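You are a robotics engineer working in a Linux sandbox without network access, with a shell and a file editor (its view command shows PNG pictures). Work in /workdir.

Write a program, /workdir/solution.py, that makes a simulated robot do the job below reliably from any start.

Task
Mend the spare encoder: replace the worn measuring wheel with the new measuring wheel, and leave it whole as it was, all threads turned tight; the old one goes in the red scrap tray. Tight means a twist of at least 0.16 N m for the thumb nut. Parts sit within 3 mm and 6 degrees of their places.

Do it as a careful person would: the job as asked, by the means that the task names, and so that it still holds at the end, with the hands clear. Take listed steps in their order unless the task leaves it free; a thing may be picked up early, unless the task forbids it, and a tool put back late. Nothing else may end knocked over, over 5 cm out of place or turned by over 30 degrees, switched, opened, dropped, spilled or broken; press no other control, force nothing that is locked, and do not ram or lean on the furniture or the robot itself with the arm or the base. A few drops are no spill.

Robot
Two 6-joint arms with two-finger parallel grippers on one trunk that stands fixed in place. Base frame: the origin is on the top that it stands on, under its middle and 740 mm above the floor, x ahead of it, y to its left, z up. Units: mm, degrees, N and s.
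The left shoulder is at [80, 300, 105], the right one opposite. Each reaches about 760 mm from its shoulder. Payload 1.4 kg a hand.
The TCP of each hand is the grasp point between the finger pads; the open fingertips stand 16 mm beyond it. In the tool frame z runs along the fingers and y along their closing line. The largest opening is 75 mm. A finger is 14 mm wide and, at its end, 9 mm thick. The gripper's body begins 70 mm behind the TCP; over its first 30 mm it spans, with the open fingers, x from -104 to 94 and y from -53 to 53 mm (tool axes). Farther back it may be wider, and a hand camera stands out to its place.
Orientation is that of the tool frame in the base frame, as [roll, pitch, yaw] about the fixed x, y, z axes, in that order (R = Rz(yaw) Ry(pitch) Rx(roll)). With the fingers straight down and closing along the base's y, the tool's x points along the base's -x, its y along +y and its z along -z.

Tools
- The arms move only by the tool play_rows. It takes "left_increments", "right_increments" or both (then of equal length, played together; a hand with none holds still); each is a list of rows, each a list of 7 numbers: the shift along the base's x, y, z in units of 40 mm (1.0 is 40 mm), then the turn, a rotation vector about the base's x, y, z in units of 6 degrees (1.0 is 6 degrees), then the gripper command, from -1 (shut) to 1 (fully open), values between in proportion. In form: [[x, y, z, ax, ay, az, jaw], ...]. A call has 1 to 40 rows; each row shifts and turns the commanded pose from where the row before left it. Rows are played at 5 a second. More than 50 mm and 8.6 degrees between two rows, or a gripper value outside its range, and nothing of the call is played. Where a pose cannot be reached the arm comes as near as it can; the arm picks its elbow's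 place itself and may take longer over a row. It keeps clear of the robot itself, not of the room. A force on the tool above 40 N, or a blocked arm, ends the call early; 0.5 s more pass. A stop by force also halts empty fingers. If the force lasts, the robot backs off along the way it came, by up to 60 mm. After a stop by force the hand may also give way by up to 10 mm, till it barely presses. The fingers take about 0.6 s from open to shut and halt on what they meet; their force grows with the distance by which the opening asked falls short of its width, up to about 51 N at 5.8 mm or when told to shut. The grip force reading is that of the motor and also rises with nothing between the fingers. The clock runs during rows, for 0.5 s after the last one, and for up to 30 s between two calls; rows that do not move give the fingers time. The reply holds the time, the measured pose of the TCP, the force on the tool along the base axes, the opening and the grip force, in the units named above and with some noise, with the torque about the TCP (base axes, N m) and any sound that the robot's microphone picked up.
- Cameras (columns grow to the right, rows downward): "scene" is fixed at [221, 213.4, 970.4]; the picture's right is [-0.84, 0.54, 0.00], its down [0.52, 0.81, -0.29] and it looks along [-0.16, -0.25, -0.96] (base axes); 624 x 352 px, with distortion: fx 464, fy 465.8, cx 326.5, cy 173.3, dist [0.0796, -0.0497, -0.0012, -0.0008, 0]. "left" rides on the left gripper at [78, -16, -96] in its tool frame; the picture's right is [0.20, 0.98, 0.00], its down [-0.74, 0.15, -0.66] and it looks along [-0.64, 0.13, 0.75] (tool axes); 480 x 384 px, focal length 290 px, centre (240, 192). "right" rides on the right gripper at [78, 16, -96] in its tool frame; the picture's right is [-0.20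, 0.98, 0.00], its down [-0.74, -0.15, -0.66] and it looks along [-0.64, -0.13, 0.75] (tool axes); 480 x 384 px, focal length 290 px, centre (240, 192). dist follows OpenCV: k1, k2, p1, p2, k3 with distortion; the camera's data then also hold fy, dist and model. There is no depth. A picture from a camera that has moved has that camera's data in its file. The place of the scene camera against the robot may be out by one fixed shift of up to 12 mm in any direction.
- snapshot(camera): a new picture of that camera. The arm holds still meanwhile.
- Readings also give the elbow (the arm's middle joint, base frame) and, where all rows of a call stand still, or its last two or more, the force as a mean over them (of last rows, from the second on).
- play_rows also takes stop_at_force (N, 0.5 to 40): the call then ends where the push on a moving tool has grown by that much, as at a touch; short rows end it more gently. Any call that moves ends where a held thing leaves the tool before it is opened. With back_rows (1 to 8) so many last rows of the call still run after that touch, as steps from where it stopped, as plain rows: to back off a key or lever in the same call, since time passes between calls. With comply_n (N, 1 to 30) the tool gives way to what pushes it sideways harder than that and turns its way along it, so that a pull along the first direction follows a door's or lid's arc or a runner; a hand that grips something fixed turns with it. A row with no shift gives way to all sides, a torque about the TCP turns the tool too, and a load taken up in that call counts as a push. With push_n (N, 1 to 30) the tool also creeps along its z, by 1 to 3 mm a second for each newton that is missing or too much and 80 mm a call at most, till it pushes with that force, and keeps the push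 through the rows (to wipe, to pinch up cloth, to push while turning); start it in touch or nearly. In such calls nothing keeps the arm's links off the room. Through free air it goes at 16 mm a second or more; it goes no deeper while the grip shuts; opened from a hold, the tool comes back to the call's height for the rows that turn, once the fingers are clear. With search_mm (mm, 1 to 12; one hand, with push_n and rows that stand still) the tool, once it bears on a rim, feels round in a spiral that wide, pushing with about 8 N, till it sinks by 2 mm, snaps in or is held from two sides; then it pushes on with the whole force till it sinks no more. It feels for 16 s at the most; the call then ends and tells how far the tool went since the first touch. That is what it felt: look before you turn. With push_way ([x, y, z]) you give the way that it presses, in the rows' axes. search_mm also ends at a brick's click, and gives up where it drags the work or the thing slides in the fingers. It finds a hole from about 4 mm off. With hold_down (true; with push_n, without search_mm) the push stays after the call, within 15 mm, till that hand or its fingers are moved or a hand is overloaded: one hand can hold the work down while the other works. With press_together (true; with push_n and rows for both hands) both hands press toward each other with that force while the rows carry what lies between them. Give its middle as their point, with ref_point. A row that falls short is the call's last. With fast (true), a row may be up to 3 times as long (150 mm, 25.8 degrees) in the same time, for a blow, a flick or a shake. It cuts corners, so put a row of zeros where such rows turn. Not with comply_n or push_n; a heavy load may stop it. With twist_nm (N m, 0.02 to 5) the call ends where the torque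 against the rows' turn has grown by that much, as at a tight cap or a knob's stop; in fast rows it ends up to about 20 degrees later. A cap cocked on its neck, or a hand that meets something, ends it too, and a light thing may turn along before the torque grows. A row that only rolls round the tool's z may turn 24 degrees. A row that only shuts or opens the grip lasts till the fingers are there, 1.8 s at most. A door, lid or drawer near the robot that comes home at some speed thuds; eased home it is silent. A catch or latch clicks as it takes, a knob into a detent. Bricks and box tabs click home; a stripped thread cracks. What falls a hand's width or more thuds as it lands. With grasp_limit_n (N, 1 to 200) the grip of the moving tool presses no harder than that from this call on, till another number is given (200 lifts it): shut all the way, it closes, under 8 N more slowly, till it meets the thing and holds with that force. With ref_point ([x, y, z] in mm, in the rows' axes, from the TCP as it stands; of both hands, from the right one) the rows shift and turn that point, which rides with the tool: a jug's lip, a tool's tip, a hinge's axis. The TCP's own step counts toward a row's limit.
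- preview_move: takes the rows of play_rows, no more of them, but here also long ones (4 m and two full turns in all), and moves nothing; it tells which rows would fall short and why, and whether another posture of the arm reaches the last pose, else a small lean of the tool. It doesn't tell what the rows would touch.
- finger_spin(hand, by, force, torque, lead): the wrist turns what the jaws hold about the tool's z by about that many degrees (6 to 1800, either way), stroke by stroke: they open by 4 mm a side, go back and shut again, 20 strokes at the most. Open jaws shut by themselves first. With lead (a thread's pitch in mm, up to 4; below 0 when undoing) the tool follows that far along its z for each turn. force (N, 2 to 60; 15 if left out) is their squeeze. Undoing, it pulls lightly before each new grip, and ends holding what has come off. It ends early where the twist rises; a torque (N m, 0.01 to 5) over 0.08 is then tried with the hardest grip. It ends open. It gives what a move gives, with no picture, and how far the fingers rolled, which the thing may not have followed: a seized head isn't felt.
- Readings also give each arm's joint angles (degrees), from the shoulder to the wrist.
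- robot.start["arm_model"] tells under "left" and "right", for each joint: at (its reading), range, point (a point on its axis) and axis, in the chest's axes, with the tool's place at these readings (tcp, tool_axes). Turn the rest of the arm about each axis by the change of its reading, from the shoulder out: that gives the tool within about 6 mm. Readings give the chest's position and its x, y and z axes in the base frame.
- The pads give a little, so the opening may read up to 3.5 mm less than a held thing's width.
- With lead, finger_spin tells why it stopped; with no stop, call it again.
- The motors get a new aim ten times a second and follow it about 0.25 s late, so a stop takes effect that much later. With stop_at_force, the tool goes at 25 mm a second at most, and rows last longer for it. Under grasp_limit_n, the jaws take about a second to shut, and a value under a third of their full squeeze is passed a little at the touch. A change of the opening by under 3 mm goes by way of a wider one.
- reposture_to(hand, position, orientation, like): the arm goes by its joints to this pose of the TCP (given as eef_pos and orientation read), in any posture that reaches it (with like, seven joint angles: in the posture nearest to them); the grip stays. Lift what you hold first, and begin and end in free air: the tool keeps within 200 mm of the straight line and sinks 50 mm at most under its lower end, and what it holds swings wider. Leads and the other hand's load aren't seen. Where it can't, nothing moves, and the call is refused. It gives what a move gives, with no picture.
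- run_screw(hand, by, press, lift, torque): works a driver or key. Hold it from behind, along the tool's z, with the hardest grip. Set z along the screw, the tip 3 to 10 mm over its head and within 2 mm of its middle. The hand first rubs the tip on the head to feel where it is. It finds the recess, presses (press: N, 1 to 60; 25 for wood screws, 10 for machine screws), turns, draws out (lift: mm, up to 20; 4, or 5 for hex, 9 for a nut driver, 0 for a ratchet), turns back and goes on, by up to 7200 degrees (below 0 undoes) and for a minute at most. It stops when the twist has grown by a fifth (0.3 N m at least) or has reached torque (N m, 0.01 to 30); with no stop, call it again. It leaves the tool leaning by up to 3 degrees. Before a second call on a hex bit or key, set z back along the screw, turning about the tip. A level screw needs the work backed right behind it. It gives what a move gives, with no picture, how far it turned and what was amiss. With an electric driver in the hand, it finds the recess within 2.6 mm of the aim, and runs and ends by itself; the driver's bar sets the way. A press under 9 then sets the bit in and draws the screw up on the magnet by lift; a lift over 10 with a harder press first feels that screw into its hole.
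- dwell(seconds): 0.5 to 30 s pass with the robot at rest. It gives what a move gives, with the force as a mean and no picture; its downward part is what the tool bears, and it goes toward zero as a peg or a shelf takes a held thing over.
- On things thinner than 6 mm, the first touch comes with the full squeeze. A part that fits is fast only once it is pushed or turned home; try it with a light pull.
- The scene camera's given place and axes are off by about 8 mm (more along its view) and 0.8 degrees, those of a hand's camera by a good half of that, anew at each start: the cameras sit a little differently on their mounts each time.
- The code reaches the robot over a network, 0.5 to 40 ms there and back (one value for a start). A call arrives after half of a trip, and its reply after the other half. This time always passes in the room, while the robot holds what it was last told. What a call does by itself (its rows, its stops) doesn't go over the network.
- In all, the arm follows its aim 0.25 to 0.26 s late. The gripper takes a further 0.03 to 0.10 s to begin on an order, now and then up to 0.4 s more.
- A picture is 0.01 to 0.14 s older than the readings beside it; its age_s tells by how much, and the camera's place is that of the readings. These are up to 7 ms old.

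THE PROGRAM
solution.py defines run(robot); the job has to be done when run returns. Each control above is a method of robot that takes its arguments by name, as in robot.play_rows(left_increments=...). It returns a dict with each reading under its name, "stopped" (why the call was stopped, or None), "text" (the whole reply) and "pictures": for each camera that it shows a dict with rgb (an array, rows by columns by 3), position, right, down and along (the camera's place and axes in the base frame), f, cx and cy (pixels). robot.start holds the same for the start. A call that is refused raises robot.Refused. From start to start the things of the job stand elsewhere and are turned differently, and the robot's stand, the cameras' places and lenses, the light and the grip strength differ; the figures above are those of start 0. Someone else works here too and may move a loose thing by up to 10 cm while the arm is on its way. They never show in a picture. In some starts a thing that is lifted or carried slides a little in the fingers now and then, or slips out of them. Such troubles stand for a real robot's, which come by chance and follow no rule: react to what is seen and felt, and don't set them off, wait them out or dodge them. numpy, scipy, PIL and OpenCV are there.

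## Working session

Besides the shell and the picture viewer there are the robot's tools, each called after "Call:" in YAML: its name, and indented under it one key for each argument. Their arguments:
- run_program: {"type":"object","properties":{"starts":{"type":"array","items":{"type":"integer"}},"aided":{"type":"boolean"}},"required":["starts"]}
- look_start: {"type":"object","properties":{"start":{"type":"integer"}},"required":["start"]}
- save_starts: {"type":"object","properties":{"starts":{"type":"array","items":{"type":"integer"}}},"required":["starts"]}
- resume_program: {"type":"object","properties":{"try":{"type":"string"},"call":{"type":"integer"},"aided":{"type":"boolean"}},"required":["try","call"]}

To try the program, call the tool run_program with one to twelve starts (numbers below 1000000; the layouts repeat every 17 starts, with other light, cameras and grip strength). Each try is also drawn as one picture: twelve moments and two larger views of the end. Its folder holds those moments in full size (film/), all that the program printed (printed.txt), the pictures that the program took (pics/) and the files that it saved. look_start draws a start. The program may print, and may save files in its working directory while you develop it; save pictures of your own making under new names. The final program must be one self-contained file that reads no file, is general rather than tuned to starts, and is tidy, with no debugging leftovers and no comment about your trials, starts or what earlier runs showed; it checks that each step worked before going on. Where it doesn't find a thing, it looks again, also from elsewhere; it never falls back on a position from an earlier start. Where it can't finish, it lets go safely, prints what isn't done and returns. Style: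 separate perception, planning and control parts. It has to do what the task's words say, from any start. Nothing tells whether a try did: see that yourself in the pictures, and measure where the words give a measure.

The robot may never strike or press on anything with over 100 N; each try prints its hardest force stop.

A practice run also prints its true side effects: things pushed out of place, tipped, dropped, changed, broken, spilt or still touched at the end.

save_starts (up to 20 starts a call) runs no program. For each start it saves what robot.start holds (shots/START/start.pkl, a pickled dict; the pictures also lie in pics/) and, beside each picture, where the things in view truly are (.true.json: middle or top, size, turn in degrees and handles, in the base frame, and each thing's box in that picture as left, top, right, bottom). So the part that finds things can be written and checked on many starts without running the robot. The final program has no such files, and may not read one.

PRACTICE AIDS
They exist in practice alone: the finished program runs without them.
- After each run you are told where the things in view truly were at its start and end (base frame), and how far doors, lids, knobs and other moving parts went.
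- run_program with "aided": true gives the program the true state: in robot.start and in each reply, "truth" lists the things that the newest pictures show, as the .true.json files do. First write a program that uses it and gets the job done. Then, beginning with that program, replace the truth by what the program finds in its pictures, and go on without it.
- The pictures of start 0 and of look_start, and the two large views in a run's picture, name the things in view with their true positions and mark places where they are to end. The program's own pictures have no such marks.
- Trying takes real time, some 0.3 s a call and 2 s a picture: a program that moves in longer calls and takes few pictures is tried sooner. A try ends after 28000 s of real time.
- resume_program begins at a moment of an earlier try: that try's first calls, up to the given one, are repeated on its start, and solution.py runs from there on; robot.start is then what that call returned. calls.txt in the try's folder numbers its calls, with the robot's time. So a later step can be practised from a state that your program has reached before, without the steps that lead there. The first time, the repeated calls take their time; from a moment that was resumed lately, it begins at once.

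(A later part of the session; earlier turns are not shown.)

```bash
cd /workdir && ls && wc -l src/*.py && cat dev/build.sh && cat src/z_job.py
```

```text
__pycache__
dev
final_v1.py
final_v2.py
pics
runs
shots
solution.py
src
src_v1
src_v2
src_v3
src_v4
src_v5
src_v6
src_v7
start0
  106 src/a_geometry.py
  228 src/b_edges.py
  300 src/c_models.py
  108 src/d_table.py
  314 src/e_planning.py
  290 src/f_control.py
  602 src/z_job.py
 1948 total
#!/bin/bash
# build.sh [final]
cd /workdir
if [ "$1" = final ]; then cat src/[a-z]_*.py | grep -v "# DEBUG" > solution.py; else cat src/[a-z]_*.py dev/tail.py > solution.py; fi
python3 -m py_compile solution.py && wc -l solution.py


# =====================================================================================
# The job
# =====================================================================================

TRIES = 12
STROKE, MOST_STROKES = 120.0, 32
SNUG_TWIST, FINAL_TWIST = 0.15, 0.4     # both beyond what the joints' friction shows


class Job:
    def __init__(self, robot):
        self.robot = robot
        self.hands = [Hand(robot, "left"), Hand(robot, "right")]
        self.hand = self.fitter = self.hands[0]     # the one at work, and the one that takes the encoder apart
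        self.layout = Layout({hand.side: hand.foot for hand in self.hands}, extent_of(self.hand.rest, self.hand.foot))
        self.backdrop = None                        # the scene at the start, less all that is loose
        self.attempt = 0                            # how often the present step has failed

    # ----- moving

    def hands_for(self, place, wanted=None):
        """The hands, the better placed one first; the one that is wanted has a head start."""
        return sorted(self.hands, key=lambda hand: length(place - hand.foot) - 220 * (hand is wanted))

    def route(self, target, *onward):
        """A way to the target that the arm can follow, and on through the other poses, or None."""
        hand = self.hand
        for way in self.layout.routes(hand.side, hand.tool, target, hand.hang + hand.droop):
            verdict = hand.preview(*way, *onward)
            if "short" not in verdict:
                return way
            if onward and "no clear posture" in verdict:
                break
        return None

    def travel(self, way):
        hitch = self.hand.travel(way) if way else "no way found"
        if hitch:
            raise Retry(f"the {self.hand.side} arm did not get through ({hitch})")

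    def go(self, target):
        self.travel(self.route(target))

    def go_to_rest(self):
        hand, rest = self.hand, nudged(self.hand.rest, self.layout.origin)
        if length(place_of(hand.tool) - place_of(rest)) > 30:
            while (way := self.route(rest)) is None and hand.trail:     # the only way out may be the way in
                way_in = hand.trail.pop()
                hand.move(*(self.layout.passable(hand.side, tool, hand.hang + hand.droop) for tool in way_in[::-1]))
            self.travel(way)
        hand.trail.clear()

    def use(self, hand):
        """Put this hand to work, with the other one out of its way."""
        if hand is not self.hand:
            self.go_to_rest()
            self.hand = hand

    def withdraw(self):
        """Rise clear of everything, letting go of whatever is fast."""
        hand = self.hand
        if hand.asked_opening == SHUT and not hand.load:
            hand.grip(opening_for(hand.opening))
        if hand.rise(self.layout.safe_height(place_of(hand.tool), hand.hang), speed=40):
            return
        if self.layout.from_axis(place_of(hand.tool)) > 60:
            hand.sidestep()
        elif hand.load and hand.carried[2, 3] < STUD_TOP and self.layout.from_axis(place_of(hand.carried)) < 10:
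            hand.move(hand.tool)
            hand.release()
            self.withdraw()

    def natural_heading(self):
        """The hand's heading at the encoder; a step that is begun anew comes from another side."""
        return self.layout.outward(self.hand.side, self.layout.on_axis(0)) + (0, 15, -15)[self.attempt % 3]

    def hover(self, tools, height, onward=(0, 0, 0)):
        """Go to above the first of these poses that the arm can work at, by way of its rest if need be.

        The work may lead on by a shift.  Returns that pose, or None.
        """
        for tool in tools[:40]:
            outward = 6 * direction(self.layout.outward(self.hand.side, place_of(tool)))
            nearby = (nudged(tool, shift) for shift in (-outward, outward, np.add(onward, (0, 0, -6))))
            way = self.route(raised(tool, height), tool, *nearby)
            if way:
                print("hover", self.hand.side, place_of(tool), "heading", round(wrapped(heading_of(tool) - bearing(outward))), "lean", round(lean_of(tool)), "rank", [t is tool for t in tools].index(True))  # DEBUG
                self.travel(way)
                return tool
        if tools and self.hand.trail:
            self.go_to_rest()
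            return self.hover(tools, height, onward)
        return None

    def hover_with_load(self, place, height):
        """Go to above a place; returns the tool's pose for laying the load down there."""
        hand = self.hand
        tools = self.layout.put_downs(hand.side, hand.load, hand.hold, opening_for(hand.opening), place)
        tool = self.hover(tools, height)
        if tool is None:
            raise Retry(f"the {hand.side} arm finds no way to lay the {hand.load.name} down")
        return tool

    # ----- looking

    def scene_view(self):
        picture = Picture(self.robot.snapshot(camera="scene")["pictures"]["scene"])
        picture.backdrop = self.backdrop
        for hand in self.hands:
            for points in hand.outlines():
                picture.cover(carry(inverse(picture.stated_pose), points))
        return picture, picture.stated_pose

    def wide_views(self):
        """Pictures of the table with their cameras, from above and from the hands, as these turn to several sides."""
        self.go_to_rest()
        yield self.scene_view()
        for hand in [self.hand] if self.hand.load else self.hands:
            self.use(hand)
            yield hand.look(), hand.camera
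            for swing in (0, 40, 80, 120):
                heading = -np.sign(hand.foot[1]) * swing
                lookout = tool_pose(self.layout.foot(hand.side) + 165 * direction(heading) + [0, 0, 135], heading)
                if self.route(lookout):
                    self.go(lookout)
                    yield hand.look(), hand.camera
                    yield self.scene_view()

    def spot(self, thing, picture, camera):
        """Where a picture shows a thing lying on the table, or None."""
        hand, layout = self.hand, self.layout
        for place, solids in layout.fixtures()[:None if picture.backdrop is None else 1]:
            cover_solids(picture, camera, place, solids)
        if hand.load:
            cover_solids(picture, camera, hand.carried, hand.load.solids)
        view = TopView(picture, camera, thing.height / 2)
        place = view.spot(thing, layout.likelihood(thing, view.fixtures_show))
        print("spot", thing.name, place, round(view.best, 2))  # DEBUG
        return place

    def search(self, thing, *views):
        """Find a thing on the table, in these views or else in further ones."""
        for picture, camera in chain(views, self.wide_views()):
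            place = self.spot(thing, picture, camera)
            if place is not None:
                self.layout.places[thing] = place
                return
        self.layout.ruled_out.clear()
        raise Retry(f"the {thing.name} is nowhere to be seen")

    def locate(self, part):
        """Find a part that is not where it was, on the spindle or on the table."""
        self.use(self.fitter)
        self.visit_encoder(part)
        if part not in self.layout.places:
            self.search(part)

    def calibrate(self, hand):
        """Find how the camera sits on a hand, against other backgrounds if need be."""
        picture = Picture(self.robot.start["pictures"][hand.side])
        for turn in (25, -25, 50):
            fit = find_mount(picture, hand.side, hand.opening)
            print("mount", fit.share, difference(hand.mount, fit.pose))  # DEBUG
            if fit.share > 0.8:
                hand.mount = fit.pose
                return
            hand.move(nudged(hand.rest, turn=(0, 0, -np.sign(hand.foot[1]) * turn)))
            picture = hand.look(with_fingers=True)
        raise Trouble(f"the {hand.side} camera does not make out its own fingers")

    def survey(self):
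        layout, first = self.layout, Picture(self.robot.start["pictures"]["scene"])
        layout.origin = TopView(first, first.stated_pose, 0).robot_place(layout.feet.values())
        for hand in self.hands:
            self.calibrate(hand)
            hand.learn(nudged(hand.reading, layout.origin))
        backdrop, overhead = self.scene_view()
        for picture, camera in self.wide_views():
            view = TopView(picture, camera, PLATE_TOP)
            plate = view.plate()
            if plate is not None:
                break
        else:
            raise Trouble("the encoder is nowhere to be seen")
        layout.settle_on(plate, view.room())
        print("encoder", place_of(plate), layout.origin)  # DEBUG
        self.fitter = min(self.hands, key=lambda hand: layout.from_axis(layout.foot(hand.side)))
        for thing in (TRAY, NEW_WHEEL):
            self.search(thing, (picture, camera))
            cover_solids(backdrop, overhead, pose(layout.places[thing]), [(1.4 * thing.radius, 0, thing.height)])
        self.backdrop = backdrop

    def sight_load(self, picture):
        """Measure how the part sits in the fingers."""
        hand, part = self.hand, self.hand.load
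        if abs(lean_of(stance_with(hand.hold))) < MOST_LEAN:
            fit = find_held(picture, hand.mount, part, hand.hold)
            print("held", part.name, round(fit.share, 2), fit.support, place_of(fit.pose), fit.pose[:2, 2] * 57.3)  # DEBUG
            if fit.share > 0.65:
                hand.hold = fit.pose
            if part.hex_bore:
                turned, contrast = find_bore(picture, hand.mount, hand.hold)
                print("bore in hand", round(difference(hand.hold, turned)[5], 1), round(contrast, 1))  # DEBUG
                if contrast > 14:
                    hand.hold = turned
        cover_solids(picture, hand.mount, hand.hold, part.solids)

    def sight_encoder(self, missing=None, least_support=40):
        """Correct the hand's pose by a look at the encoder, and see whether a missing part is on its spindle."""
        hand, layout = self.hand, self.layout
        picture = hand.look()
        if hand.load:
            self.sight_load(picture)
        stacks = [layout.stack]
        if missing and missing.hex_bore and not layout.stack:
            stacks.append([(missing, missing.seat)])
        fit = best_of(find_encoder(picture, hand.camera, layout.encoder, stack) for stack in stacks)
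        if fit.share < 0.7 or fit.support < least_support:
            print("bad fix", round(fit.share, 2), fit.support)  # DEBUG
            raise Retry("the encoder was not made out")
        hand.learn(layout.encoder @ inverse(fit.pose) @ hand.tool)
        print("fix", hand.error, round(fit.share, 2), fit.support)  # DEBUG
        if missing:
            height = find_on_spindle(picture, hand.camera, layout.encoder, missing)
            if height is not None:
                layout.places[missing] = layout.on_axis(height)

    def visit_encoder(self, missing=None):
        """Look at the encoder from above, and once more if the hand proves to be far from there."""
        for least_support in (20, 40):
            self.go(tool_pose(self.layout.on_axis(160), self.natural_heading(), 12))
            believed = self.hand.tool
            self.sight_encoder(missing, least_support)
            if length(difference(believed, self.hand.tool)[:2]) < 15:
                break

    def give_up_place(self, part, picture):
        """A part is not where it was thought to be; the picture may show it elsewhere."""
        self.layout.ruled_out.append(self.layout.places.pop(part))
        place = self.spot(part, picture, self.hand.camera)
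        if place is not None:
            self.layout.places[part] = place
        raise Retry(f"the {part.name} is not where it was")

    def sight_on_table(self, part, expected, span):
        """Measure the pose of a loose part within span pixels of where it is expected."""
        picture, camera = self.hand.look(), self.hand.camera
        if is_upright(expected):
            fit = find_part(picture, camera, part, expected, (10, 10, 4, 1.5, 1.5), span)
            least_share = np.interp(lean_of(self.hand.tool), (10, 35), (0.6, 0.45))     # a flat view blurs the rings
        else:
            cover_solids(picture, camera, self.layout.encoder, encoder_solids(self.layout.stack))
            fit, least_share = find_outline(picture, camera, part, expected, span + 10), 0.42
        print("table", part.name, part.footing(fit.pose), round(tilt_of(fit.pose)), round(bearing(fit.pose[:3, 2])), round(fit.share, 2), round(fit.support))  # DEBUG
        if fit.share < least_share:
            self.give_up_place(part, picture)
        self.layout.ruled_out.clear()
        self.layout.places[part] = part.footing(fit.pose)
        return picture, pose(place_of(fit.pose)) if is_upright(expected) else part.settled(fit.pose)

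    def study(self, part):
        """Look from two sides at a part that may lie any way up; returns its pose, or None if it is out of reach."""
        hand, layout, views = self.hand, self.layout, []
        hand.asked_opening = FULL_OPENING
        for _ in range(4):
            place = layout.places[part]
            tools = [tool for tool in layout.grips(hand.side, part, pose(place))
                     if not views or abs(wrapped(heading_of(tool) - heading_of(hand.tool))) > 40]
            if len(views) == 2 or self.hover(tools, 2 * part.radius + 25) is None:
                break
            picture = hand.look()
            seen = self.spot(part, picture, hand.camera)
            if seen is not None and not views and length((seen - place)[:2]) < 80:
                layout.places[part] = seen
            if length(layout.places[part] - place) < 25:
                views.append((picture, hand.camera))
        if not views:
            return None
        found = find_lying(views, part, layout.places[part])
        if found is None:
            self.give_up_place(part, views[-1][0])
        return part.settled(found)

    # ----- taking and putting

    def lower_round(self, part, grip, floor=-np.inf):
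        """Bring the open fingers down round a part; by feel, if they must come close to what it lies on."""
        hand = self.hand
        hand.lower(grip, grip[2, 3] - 3.5 * (lowest_tip(grip) < floor + 3), step=6)
        miss = difference(hand.tool, grip)
        print("miss", miss, round(hand.surplus, 1))  # DEBUG
        hand.ease_off()
        if length(miss[:2]) > 4 or miss[2] < -4:
            raise Retry(f"the fingers did not get down to the {part.name}")

    def pull_clear(self, part):
        """Draw a wheel that no grip reaches along the table; tells whether the fingertips could get to it."""
        hand, layout, place = self.hand, self.layout, self.layout.places[part]
        way, hand.asked_opening = layout.way_out(part, place), HOOK_OPENING
        hook = self.hover(layout.hooks(hand.side, part, place, way), 40, 0.6 * PULL * way)
        if hook is None:
            return False
        hook = nudged(hook, place_of(self.sight_on_table(part, pose(place), 50)[1]) - place)
        hand.lower(hook, hook[2, 3] + 14, step=12)
        hand.lower(hook, hook[2, 3] - 9, step=4)
        print("hooked", difference(hand.tool, hook), round(hand.surplus, 1), way)  # DEBUG
        layout.places[part] += hand.drag(way, PULL)
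        self.withdraw()
        return True

    def take_from_table(self, part, wanted):
        layout = self.layout
        for hand in self.hands_for(layout.places[part], wanted):
            self.use(hand)
            expected = self.study(part) if part in layout.tumbled else pose(layout.places[part])
            if expected is not None:
                hand.asked_opening = opening_for(part.width_when(expected))
                if (grip := self.hover(layout.grips(hand.side, part, expected), 50)) is not None:
                    break
            if part.hex_bore and (expected is None or is_upright(expected)) and self.pull_clear(part):
                raise Retry(f"the {part.name} had first to be drawn out of a corner")
        else:
            layout.ruled_out.append(layout.places.pop(part))
            raise Retry(f"what looks like the {part.name} lies out of reach")
        picture, found = self.sight_on_table(part, expected, 50)
        flat = None
        if part.hex_bore and is_upright(found):
            flat = bearing(find_bore(picture, hand.camera, found)[0][:3, 0])
        fallback = nudged(grip, part.middle(found) - part.middle(expected))
        grip = self.hover([*layout.grips(hand.side, part, found, flat, grip)[:30], fallback], 40)
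        if grip is None:
            raise Retry(f"the {hand.side} arm finds no way to the {part.name}")
        layout.failed_grips.append(grip)
        hand.lower(grip, grip[2, 3] + 17, step=12)
        shift = part.middle(self.sight_on_table(part, found, 14)[1]) - part.middle(found)
        grip, found = nudged(grip, shift), nudged(found, shift)
        if layout.clearance(hand.side, grip, layout.obstacles(part, part.footing(found)), hand.opening) < 6:
            hand.grip(part.width_when(found) + 9)
        self.lower_round(part, grip, part.lowest(found))
        del layout.places[part]
        layout.laid.discard(part)
        hand.grasp(part, found @ pose(turn=(0, 0, bearing(hand.tool[:3, 1] @ found[:3, :3]))))
        layout.failed_grips.clear()
        hand.rise(grip[2, 3] + 20)
        self.sight_load(hand.look())

    def reach_for_seated(self, part, heading):
        hand, layout = self.hand, self.layout
        hand.asked_opening = opening_for(part.grip_width)
        self.visit_encoder()
        grip = tool_at(layout.places[part], heading, stance_for(part, part.grip_lean))
        hand.move(raised(grip, layout.safe_height(place_of(grip), FINGER_REACH) - grip[2, 3]))
        hand.lower(grip, grip[2, 3] + 18, step=12)
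        self.sight_encoder()
        self.lower_round(part, grip)
        return grip

    def lift_off(self, part):
        hand, layout = self.hand, self.layout
        self.reach_for_seated(part, square_heading(self.natural_heading(), layout.shaft_flat))
        hand.grasp(part, pose(layout.places.pop(part), (0, 0, layout.shaft_flat)))
        self.lift_clear()

    def lift_clear(self):
        hand = self.hand
        if not hand.rise(STUD_TOP + 6 + hand.hang, speed=30):
            raise Retry(f"the {hand.load.name} does not come off the spindle")

    def take(self, part, hand):
        """Get a part into this hand, in the grip that suits the work on the encoder."""
        if self.layout.on_spindle(part):
            self.use(hand)
            return self.unscrew() if part is NUT else self.lift_off(part)
        for _ in range(6):
            self.take_from_table(part, hand)
            if self.hand is hand and self.grip_is_true():
                return None
            self.lay_aside(hand)
        raise Retry(f"the {part.name} does not sit well in the fingers")

    def grip_is_true(self):
        hand, stance = self.hand, stance_with(self.hand.hold)
        if hand.load is WORN_WHEEL:
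            return abs(wrapped(lean_of(stance), 180)) < 25
        askew = difference(stance_for(hand.load, hand.load.grip_lean), stance)
        return length(askew[3:]) < 10 and length(askew[:3]) < 7

    def set_down(self, tool):
        """Lower the load at this pose of the tool until it is borne, and let go; returns the load's pose."""
        hand, part, layout = self.hand, self.hand.load, self.layout
        hand.lower(tool, tool[2, 3] + 20, step=15)
        if not hand.lower(tool, tool[2, 3] - 15, step=5):
            raise Retry(f"nothing bears the {part.name}")
        laid = hand.carried
        print("set down", part.footing(laid), round(tilt_of(laid)))  # DEBUG
        layout.places[part] = part.footing(laid) * [1, 1, 0]
        layout.tumbled = layout.tumbled | {part} if tilt_of(laid) > 15 else layout.tumbled - {part}
        hand.ease_off()
        hand.release()
        layout.laid.add(part)
        hand.rise(hand.height + 30)
        return laid

    def lay_aside(self, next_hand):
        """Lay what is held on the table, where that hand can take it."""
        self.set_down(self.hover_with_load(self.layout.parking_place(self.hand.side, next_hand.side), 30))

    def put_in_tray(self):
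        hand, part, layout = self.hand, self.hand.load, self.layout
        for _ in range(5):
            expected = layout.places[TRAY]
            tool = self.hover_with_load(expected + [0, 0, TRAY.floor], 85)
            picture = hand.look()
            self.sight_load(picture)
            self.search(TRAY, (picture, hand.camera))
            if length(layout.places[TRAY] - expected) < 12 and length((place_of(hand.tool) - expected)[:2]) < 40:
                laid = self.set_down(nudged(tool, layout.places[TRAY] - expected))
                way_up = pose(turn=(180 * (tilt_of(laid) > 90), 0, 0))
                at_rest = part.set_on(layout.places[part] + [0, 0, TRAY.floor], way_up)
                picture, _ = self.sight_on_table(part, at_rest, 30)
                return self.search(TRAY, (picture, hand.camera))
        raise Retry("the tray's place stays uncertain")

    # ----- work on the spindle

    def pose_on_axis(self, height, heading):
        """The tool's pose, near this heading, that holds the load upright on the encoder's axis."""
        hand = self.hand
        angle = heading - heading_of(hand.tool) + bearing(hand.carried[:3, 0])
        if hand.load.hex_bore:
            angle += wrapped(self.layout.shaft_flat - angle, 60)
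        return pose(self.layout.on_axis(height), (0, 0, angle)) @ inverse(hand.hold)

    def bring_over_stud(self, heading):
        """Line the load up just above the stud; returns the tool's pose there."""
        hand = self.hand
        self.go(self.pose_on_axis(STUD_TOP + 12 + hand.droop, heading))
        for _ in range(2):
            self.sight_encoder()
            if not self.grip_is_true():
                raise Retry(f"the {hand.load.name} has slid in the fingers")
            line = self.pose_on_axis(STUD_TOP + 5, heading_of(hand.tool))
            hand.lower(line, line[2, 3], step=4)
        print("miss", difference(hand.tool, line))  # DEBUG
        hand.settle(line, 1.2, 1.5)
        return line

    def slide_on(self):
        hand, part = self.hand, self.hand.load
        line, heights = self.bring_over_stud(self.natural_heading()), []
        for _ in range(8):
            hand.lower(line, part.seat + hand.hang - 6, gain=0.5)
            height = hand.carried[2, 3]
            print("gap", round(height - part.seat, 1), difference(hand.tool, line))  # DEBUG
            stalled = sum(earlier < height + 1 for earlier in heights)
            heights.append(height)
            if stalled > 2 or self.layout.from_axis(place_of(hand.carried)) > 7:
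                break
            # A wheel that binds on the shaft is twisted by the fingers, and slides home when they open.
            if height < (max(part.seat + 4.5, SHAFT_TOP - 3) if stalled else part.seat + 1.5):
                return self.let_go_on_spindle(part)
            if stalled and height > STUD_TOP - 3:
                self.lift_clear()
                line, heights = self.bring_over_stud(self.natural_heading()), []
            elif stalled == 2 and part.hex_bore and height < SHAFT_TOP + 4:
                hand.roll_till_it_sinks()
                line = nudged(line, turn=(0, 0, heading_of(hand.tool) - heading_of(line)), pivot=self.layout.on_axis(0))
            else:
                hand.wiggle(3, 5, 1.5)
        raise Retry(f"the {part.name} does not go down the spindle")

    def let_go_on_spindle(self, part):
        if self.hand.load:
            self.hand.release()
        self.withdraw()
        self.layout.places.pop(part, None)
        self.visit_encoder(part)
        if not self.layout.seated(part):
            raise Retry(f"the {part.name} does not sit in its place")

    def unscrew(self):
        hand = self.hand
        grip = self.reach_for_seated(NUT, self.natural_heading() - STROKE / 2)
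        hand.grip(SHUT)
        lead = difference(grip, hand.aim)
        del self.layout.places[NUT]
        for _ in range(MOST_STROKES):
            hand.move(*hand.turning(STROKE))
            if hand.comes_up():
                hand.load, hand.hold = NUT, inverse(stance_for(NUT, NUT.grip_lean))
                return self.lift_clear()
            grip = raised(grip, PITCH * STROKE / 360)
            lead = hand.regrip(grip, lead, opening_for(NUT.grip_width))
        raise Retry("the thumb nut does not come off")

    def start_thread(self, heading):
        """Press the nut on the stud and turn it until a light pull no longer lifts it."""
        hand = self.hand
        for _ in range(4):
            line = self.bring_over_stud(heading)
            hand.lower(line, NUT.seat + hand.hang, step=3, gain=0.4)
            print("nut at", place_of(hand.carried) - self.layout.on_axis(0))  # DEBUG
            hand.move(*hand.turning(-STROKE))
            print("nut at", place_of(hand.carried) - self.layout.on_axis(0))  # DEBUG
            hand.relax()
            if not hand.comes_up():
                hand.load = None
                return
            self.lift_clear()
        raise Retry("the thumb nut does not take the thread")

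    def screw_on(self):
        hand, heading = self.hand, self.natural_heading() + STROKE / 2
        self.start_thread(heading)
        stance = stance_for(NUT, NUT.grip_lean)
        grip, lead = tool_at(self.layout.on_axis(THREAD_START), heading, stance), np.zeros(6)
        for _ in range(MOST_STROKES):
            lead = hand.regrip(grip, lead, opening_for(NUT.grip_width))
            if hand.move(*hand.turning(-STROKE), twist_nm=SNUG_TWIST):
                hand.regrip(nudged(grip, turn=(0, 0, -40)), lead, opening_for(NUT.grip_width))
                before = heading_of(hand.tool)  # DEBUG
                hitch = hand.move(*hand.turning(-70, 2), twist_nm=FINAL_TWIST)
                print("final", _, hitch, before - heading_of(hand.tool))  # DEBUG
                if hitch and "torque" in hitch:
                    return self.let_go_on_spindle(NUT)
            grip = raised(grip, -min(PITCH * STROKE / 360, grip[2, 3] - NUT.seat - stance[2, 3]))
        raise Retry("the thumb nut does not come tight")

    # ----- the steps, each of which can begin from wherever its part is

    def take_off(self, part):
        if self.layout.from_axis(self.layout.places[part]) < 80:
            self.take(part, self.fitter)
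            self.lay_aside(self.fitter)

    def scrap(self, part):
        """A part that has fallen into the tray is set down in it properly, if it can be got hold of."""
        if not self.layout.in_tray(part) or (part not in self.layout.laid and self.attempt < 5):
            self.take(part, self.hands_for(self.layout.places[TRAY])[0])
            self.put_in_tray()
        if not self.layout.in_tray(part):
            raise Retry(f"the {part.name} is not in the tray")

    def fit(self, part):
        if not self.layout.seated(part):
            self.take(part, self.fitter)
            self.slide_on()

    def fasten(self, part):
        self.take(part, self.fitter)
        self.screw_on()

    def free_hand(self):
        self.withdraw()
        if self.hand.load:
            self.lay_aside(self.fitter)

    def persist(self, step, part):
        for self.attempt in range(TRIES):
            try:
                if self.attempt:
                    self.free_hand()
                if self.attempt > 1:
                    self.go_to_rest()
                if part not in self.layout.places:
                    self.locate(part)
                return step(part)
            except Retry as reason:
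                print(f"Setback: {reason}.")
                self.layout.tumbled.add(part)
        raise Trouble(f"it failed {TRIES} times")

    def put_down_here(self):
        hand = self.hand
        if hand.load:
            self.set_down(raised(hand.tool, -hand.load.lowest(hand.carried)))

    def clear_off(self):
        """Leave the hands empty and away from the work, as far as that can be done."""
        for action in (self.free_hand, self.go_to_rest, self.put_down_here, self.go_to_rest):
            try:
                action()
            except (Retry, Trouble, self.robot.Refused) as reason:
                print(f"The {self.hand.side} hand could not be cleared: {reason}.")


def run(robot):
    job = Job(robot)
    steps = [("take off", job.take_off, NUT), ("take off", job.take_off, WASHER), ("scrap", job.scrap, WORN_WHEEL),
             ("fit", job.fit, NEW_WHEEL), ("refit", job.fit, WASHER), ("tighten", job.fasten, NUT)]
    try:
        job.survey()
        while steps:
            job.persist(*steps[0][1:])
            steps.pop(0)
    except Exception as reason:     # whatever went wrong, the hands must still let go and clear off
        print(f"Stopped: {reason}.  Not done:", "; ".join(f"{verb} the {part.name}" for verb, _, part in steps))
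    job.clear_off()
    if not steps:
        print("Done: the new wheel is on, the thumb nut is tight and the worn wheel is in the tray.")
```

```bash
cd /workdir && cat src/a_geometry.py src/b_edges.py
```

```text
"""Replace the measuring wheel of the spare encoder.

The arms' readings are only roughly true, so every close move is aimed by the hand's own camera:
models of the fingers, the encoder and the loose parts are fitted to the edges in its pictures.

Parts: geometry, perception, planning, control, the job.  Units: mm, degrees, N, N m.
"""
from dataclasses import dataclass, replace
from itertools import chain, product

import cv2
import numpy as np
from scipy.ndimage import map_coordinates
from scipy.spatial.transform import Rotation


class Trouble(Exception):
    """A step did not work and cannot be put right."""


class Retry(Exception):
    """A step did not work, but may when begun anew."""


# =====================================================================================
# Geometry: poses are 4 x 4 matrices
# =====================================================================================

def pose(position=(0, 0, 0), turn=(0, 0, 0)):
    """Pose from a position and a rotation vector."""
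    matrix = np.eye(4)
    matrix[:3, :3] = Rotation.from_rotvec(np.asarray(turn, float), degrees=True).as_matrix()
    matrix[:3, 3] = position
    return matrix


def pose_from_axes(position, x, y, z):
    matrix = pose(position)
    matrix[:3, :3] = Rotation.from_matrix(np.array([x, y, z], float).T).as_matrix()
    return matrix


def inverse(matrix):
    return np.linalg.inv(matrix)


def carry(matrix, points):
    return np.asarray(points, float) @ matrix[:3, :3].T + matrix[:3, 3]


def place_of(matrix):
    return matrix[:3, 3].copy()


def difference(start, end):
    """Shift and rotation vector, both in the outer axes, that lead from one pose to another."""
    turn = Rotation.from_matrix(end[:3, :3] @ start[:3, :3].T).as_rotvec(degrees=True)
    return np.r_[end[:3, 3] - start[:3, 3], turn]


def nudged(matrix, shift=(0, 0, 0), turn=(0, 0, 0), pivot=None):
    """The pose turned about a pivot (its own origin by default) and shifted, in the outer axes."""
    pivot = place_of(matrix) if pivot is None else np.asarray(pivot, float)
    return pose(pivot + shift, turn) @ pose(-pivot) @ matrix


def raised(matrix, height):
    return nudged(matrix, (0, 0, height))


def tool_pose(position, heading, lean=0.0):
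    """Fingers down, the camera looking towards the heading; a lean swings the tips that way."""
    return pose(position, (0, 0, heading)) @ pose(turn=(0, 180 - lean, 0))


def bearing(vector):
    return float(np.degrees(np.arctan2(vector[1], vector[0])))


def direction(angle):
    angle = np.radians(angle)
    return np.stack([np.cos(angle), np.sin(angle), np.zeros_like(angle)], -1)


def heading_of(tool):
    return wrapped(bearing(tool[:3, 1]) - 90)


def lean_of(tool):
    return float(np.degrees(np.arctan2(tool[:3, 2] @ direction(heading_of(tool)), -tool[2, 2])))


def tilt_of(matrix):
    return float(np.degrees(np.arccos(np.clip(matrix[2, 2], -1, 1))))


def is_upright(matrix):
    return tilt_of(matrix) < 7


def wrapped(angle, period=360.0):
    return (angle + period / 2) % period - period / 2


def length(vector):
    return float(np.linalg.norm(vector))


# =====================================================================================
# Perception: pictures, and fitting a model's edges to them
# =====================================================================================

class Picture:
    """An undistorted picture with the channels in which edges are sought."""

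    def __init__(self, data):
        self.focal = np.array([data["f"], data.get("fy", data["f"])], float)
        self.centre = np.array([data["cx"], data["cy"]], float) - 0.5
        self.stated_pose = pose_from_axes(data["position"], data["right"], data["down"], data["along"])
        rgb = np.ascontiguousarray(data["rgb"], np.uint8)
        if data.get("dist") is not None:
            lens = np.diag([*self.focal, 1.0])
            lens[:2, 2] = self.centre
            rgb = cv2.undistort(rgb, lens, np.asarray(data["dist"], float))
        self.rgb = rgb.astype(np.float32)
        self.size = np.array(rgb.shape[1::-1])
        grey = self.rgb.mean(2)
        red, green, blue = self.rgb.transpose(2, 0, 1)
        self.channels = {"light": 2.5 * grey / np.percentile(grey, 75), "shade": np.log(grey + 10),
                         "blue": 2 * np.log((blue + 8) / (red + 8)), "gold": 2 * (green - blue) / (grey + 10)}
        self.covered = np.zeros(grey.shape, bool)
        self.backdrop = None        # an earlier picture from the same place
        self._slopes = {}

    def project(self, points):
        """Pixels of points given in the camera's frame."""
        return points[..., :2] / np.maximum(points[..., 2:], 1.0) * self.focal + self.centre

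    def shows(self, pixels):
        inside = ((pixels > 3) & (pixels < self.size - 4)).all(-1)
        column, row = np.moveaxis(np.clip(pixels, 0, self.size - 1).astype(int), -1, 0)
        return inside & ~self.covered[row, column]

    def cover(self, points, margin=4):
        """Mark as hidden the convex outline of points given in the camera's frame."""
        if points[:, 2].max() < 30:
            return
        mask = np.zeros(self.covered.shape, np.uint8)
        hull = cv2.convexHull(np.clip(self.project(points), -2000, 2000).round().astype(np.int32))
        cv2.fillConvexPoly(mask, hull, 1)
        cv2.polylines(mask, [hull], True, 1, 2 * margin)
        self.covered |= mask > 0

    def sample(self, channel, pixels):
        return map_coordinates(self.channels[channel], [pixels[..., 1], pixels[..., 0]], order=1, mode="nearest")

    def slopes(self, channel, blur):
        """How a blurred channel rises to the right and downwards."""
        if (channel, blur) not in self._slopes:
            smooth = cv2.GaussianBlur(self.channels[channel], (0, 0), blur)
            self._slopes[channel, blur] = np.gradient(smooth)[::-1]
        return self._slopes[channel, blur]


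@dataclass
class Edge:
    """Points on a model's edge.  The channel rises (sign 1), falls (-1) or just changes (0) outwards."""
    points: np.ndarray
    along: np.ndarray
    outward: np.ndarray
    channel: str
    sign: int

    def only(self, keep):
        return Edge(self.points[keep], self.along[keep], self.outward[keep], self.channel, self.sign)

    def in_picture(self, picture, in_camera):
        """The points' pixels and the edge's outward normals there."""
        pixels, ahead, outside = (picture.project(carry(in_camera, self.points + 0.1 * step))
                                  for step in (0, self.along, self.outward))
        normals = (ahead - pixels)[:, ::-1] * [1, -1]
        normals /= np.linalg.norm(normals, axis=1, keepdims=True) + 1e-12
        return pixels, normals * np.sign(((outside - pixels) * normals).sum(1, keepdims=True))


def line_edge(start, end, outward, count, channel, sign, trim=0.1):
    start, end = np.asarray(start, float), np.asarray(end, float)
    points = start + np.linspace(trim, 1 - trim, count)[:, None] * (end - start)
    along = np.tile((end - start) / length(end - start), (count, 1))
    return Edge(points, along, np.tile(np.asarray(outward, float), (count, 1)), channel, sign)


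def ring_edge(eye, radius, height, side, channel, sign, count=48, middle=(0, 0)):
    """A level circle: its "near" or "far" half as seen from the eye, or "all" of it."""
    angles = np.arange(count) * 360 / count
    outward = direction(angles)
    edge = Edge(outward * radius + [*middle, height], direction(angles + 90), outward, channel, sign)
    facing = outward[:, :2] @ (eye[:2] - middle) - radius
    return edge.only({"near": facing > 0, "far": facing <= 0, "all": np.ones(count, bool)}[side])


def outline_edges(eye, radius, foot, top, channel, sign):
    """The outline of an upright cylinder, wherever the eye is."""
    edges = []
    for height, facing in ((top, 1), (foot, -1)):
        side = "far" if (eye[2] - height) * facing > 0 else "near"
        edges.append(ring_edge(eye, radius, height, side, channel, sign, int(1.5 * radius) + 16))
        edges[-1].outward[:, 2] = facing
    if length(eye[:2]) > radius:
        grazing = np.degrees(np.arccos(radius / length(eye[:2])))
        for outward in direction(bearing(eye) + np.array([-grazing, grazing])):
            ends = [radius * outward + [0, 0, height] for height in (foot, top)]
            edges.append(line_edge(*ends, outward, 3, channel, sign, 0.2))
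    return edges


def behind_cylinders(points, eye, cylinders, margin=1.5):
    """Which points are hidden by upright cylinders (radius, foot, top) on the z axis, their own apart."""
    sight = eye - points
    closest = -(points[:, :2] * sight[:, :2]).sum(1) / (sight[:, :2] ** 2).sum(1)
    spread = np.linalg.norm(points[:, :2], axis=1)
    hidden = np.zeros(len(points), bool)
    for radius, foot, top in cylinders:
        enter, leave = np.sort([(level - points[:, 2]) / (sight[:, 2] + 1e-9) for level in (foot, top)], axis=0).clip(0)
        nearest = points[:, :2] + np.clip(closest, enter, leave)[:, None] * sight[:, :2]
        own = (spread < radius + margin) & (points[:, 2] > foot - 1) & (points[:, 2] < top + 1)
        hidden |= ~own & (leave * np.abs(sight[:, 2]) > 1) & (np.linalg.norm(nearest, axis=1) < radius + margin)
    return hidden


def cylinder_points(radius, foot, top):
    ring = direction(np.arange(0, 360, 15.0)) * radius
    return np.vstack([ring + [0, 0, foot], ring + [0, 0, top]])


def strongest_steps(picture, edge, pixels, normals, reach):
    """Along each normal: the offset and the strength of the best step of the edge's kind."""
    offsets = np.arange(-reach - 1.5, reach + 1.51, 0.5)
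    line = pixels[:, None] + offsets[:, None] * normals[:, None]
    sideways = (normals[:, ::-1] * [1, -1])[:, None]
    profile = np.mean([picture.sample(edge.channel, line + k * sideways) for k in (-1, 0, 1)], 0)
    slope = (profile[:, 4:] + profile[:, 3:-1] - profile[:, 1:-3] - profile[:, :-4]) / 2
    slope = slope * edge.sign if edge.sign else np.abs(slope)
    before, here, after, offsets = slope[:, :-2], slope[:, 1:-1], slope[:, 2:], offsets[3:-3]
    merit = here * (here >= before) * (here >= after) * np.exp(-0.5 * (offsets / reach) ** 2)
    best = np.arange(len(pixels)), merit.argmax(1)
    bend = np.minimum(before[best] - 2 * here[best] + after[best], -1e-6)
    return offsets[best[1]] + 0.25 * (before[best] - after[best]) / bend, np.where(merit[best] > 0, here[best], 0)


@dataclass
class Fit:
    """A fitted pose, the share of the visible model points that lie on an edge, and their number."""
    pose: np.ndarray
    share: float
    support: float


def visible_edges(picture, model, in_camera):
    """(edge, pixels, normals) for what the picture can show of a model."""
    found = []
    for edge in model(place_of(inverse(in_camera))):
        pixels, normals = edge.in_picture(picture, in_camera)
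        keep = picture.shows(pixels)
        if keep.any():
            found.append((edge.only(keep), pixels[keep], normals[keep]))
    return found


def fit_model(picture, camera, model, start, doubt, reaches=(8, 5, 3, 2, 1.5), expected=None, pivot=None):
    """Pose of a model (a function from the eye's place to edges) that lays it on the picture's edges.

    All poses share one frame.  The doubt says, for each shift and each turn about the pivot,
    how far the model may be from where it is expected.
    """
    expected = start if expected is None else expected
    pivot = place_of(expected) if pivot is None else pivot
    to_camera, stiffness = inverse(camera), 1 / np.asarray(doubt, float) ** 2
    state = difference(pose(pivot), start @ inverse(expected) @ pose(pivot))

    def placed(change):
        return nudged(expected, change[:3], change[3:], pivot)

    misses, shown = np.zeros(0), 0
    for reach in reaches:
        matches, shown = [np.zeros((0, 7))], 0
        for edge, pixels, normals in visible_edges(picture, model, to_camera @ placed(state)):
            offsets, strengths = strongest_steps(picture, edge, pixels, normals, reach)
            matches.append(np.c_[edge.points, pixels + normals * offsets[:, None], normals][strengths > 0.08])
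            shown += len(pixels)
        points, targets, normals = np.split(np.vstack(matches), [3, 5], axis=1)

        def gaps(change):
            return ((picture.project(carry(to_camera @ placed(change), points)) - targets) * normals).sum(1)

        misses = gaps(state)
        slopes = np.stack([(gaps(state + 0.01 * step) - misses) / 0.01 for step in np.eye(6)], 1)
        scale, step = reach / 4, np.zeros(6)
        for _ in range(6):
            weights = 1 / (scale ** 2 + (misses + slopes @ step) ** 2) / 2
            normal_matrix = slopes.T @ (slopes * weights[:, None]) + np.diag(stiffness)
            step = -np.linalg.solve(normal_matrix, slopes.T @ (weights * misses) + stiffness * state)
        state = state + step
        misses = gaps(state)
    support = int((np.abs(misses) < 0.7).sum())
    return Fit(placed(state), support / max(shown, 1), support)


def agreement(picture, camera, model, place, tolerance, full_step):
    """For each visible point of a model, from 0 to 1, how clearly an edge runs there."""
    steps = [strongest_steps(picture, *seen, 2.5 * tolerance)
             for seen in visible_edges(picture, model, inverse(camera) @ place)]
    return np.concatenate([np.zeros(0)] + [np.minimum(strength / full_step, 1) * np.exp(-(offset / tolerance) ** 2)
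                                           for offset, strength in steps])


def swing_onto_edges(picture, camera, model, start, span, blur=2.5):
    """The model swung about the camera, by up to span pixels, to where its edges answer best."""
    shifts = np.stack(np.meshgrid(*[np.arange(-span, span + 1, 2)] * 2), -1).reshape(-1, 1, 2)
    score = -2e-4 * (shifts[:, 0] ** 2).sum(1) / span
    seen = visible_edges(picture, model, inverse(camera) @ start)
    if not seen:
        return start
    for edge, pixels, normals in seen:
        column, row = np.moveaxis(np.clip(pixels + shifts, 0, picture.size - 1).round().astype(int), -1, 0)
        right, down = picture.slopes(edge.channel, blur)
        slope = right[row, column] * normals[:, 0] + down[row, column] * normals[:, 1]
        slope = slope * edge.sign if edge.sign else np.abs(slope) / 2
        score = score + (np.tanh(slope / 0.08) * picture.shows(pixels + shifts)).sum(1)
    middle = np.vstack([pixels for _, pixels, _ in seen]).mean(0)
    old, new = (camera[:3, :3] @ np.r_[(pixel - picture.centre) / picture.focal, 1]
                for pixel in (middle, middle + shifts[score.argmax(), 0]))
    turn = np.degrees(np.cross(old, new) / length(old) / length(new))
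    return nudged(start, turn=turn, pivot=place_of(camera))
```

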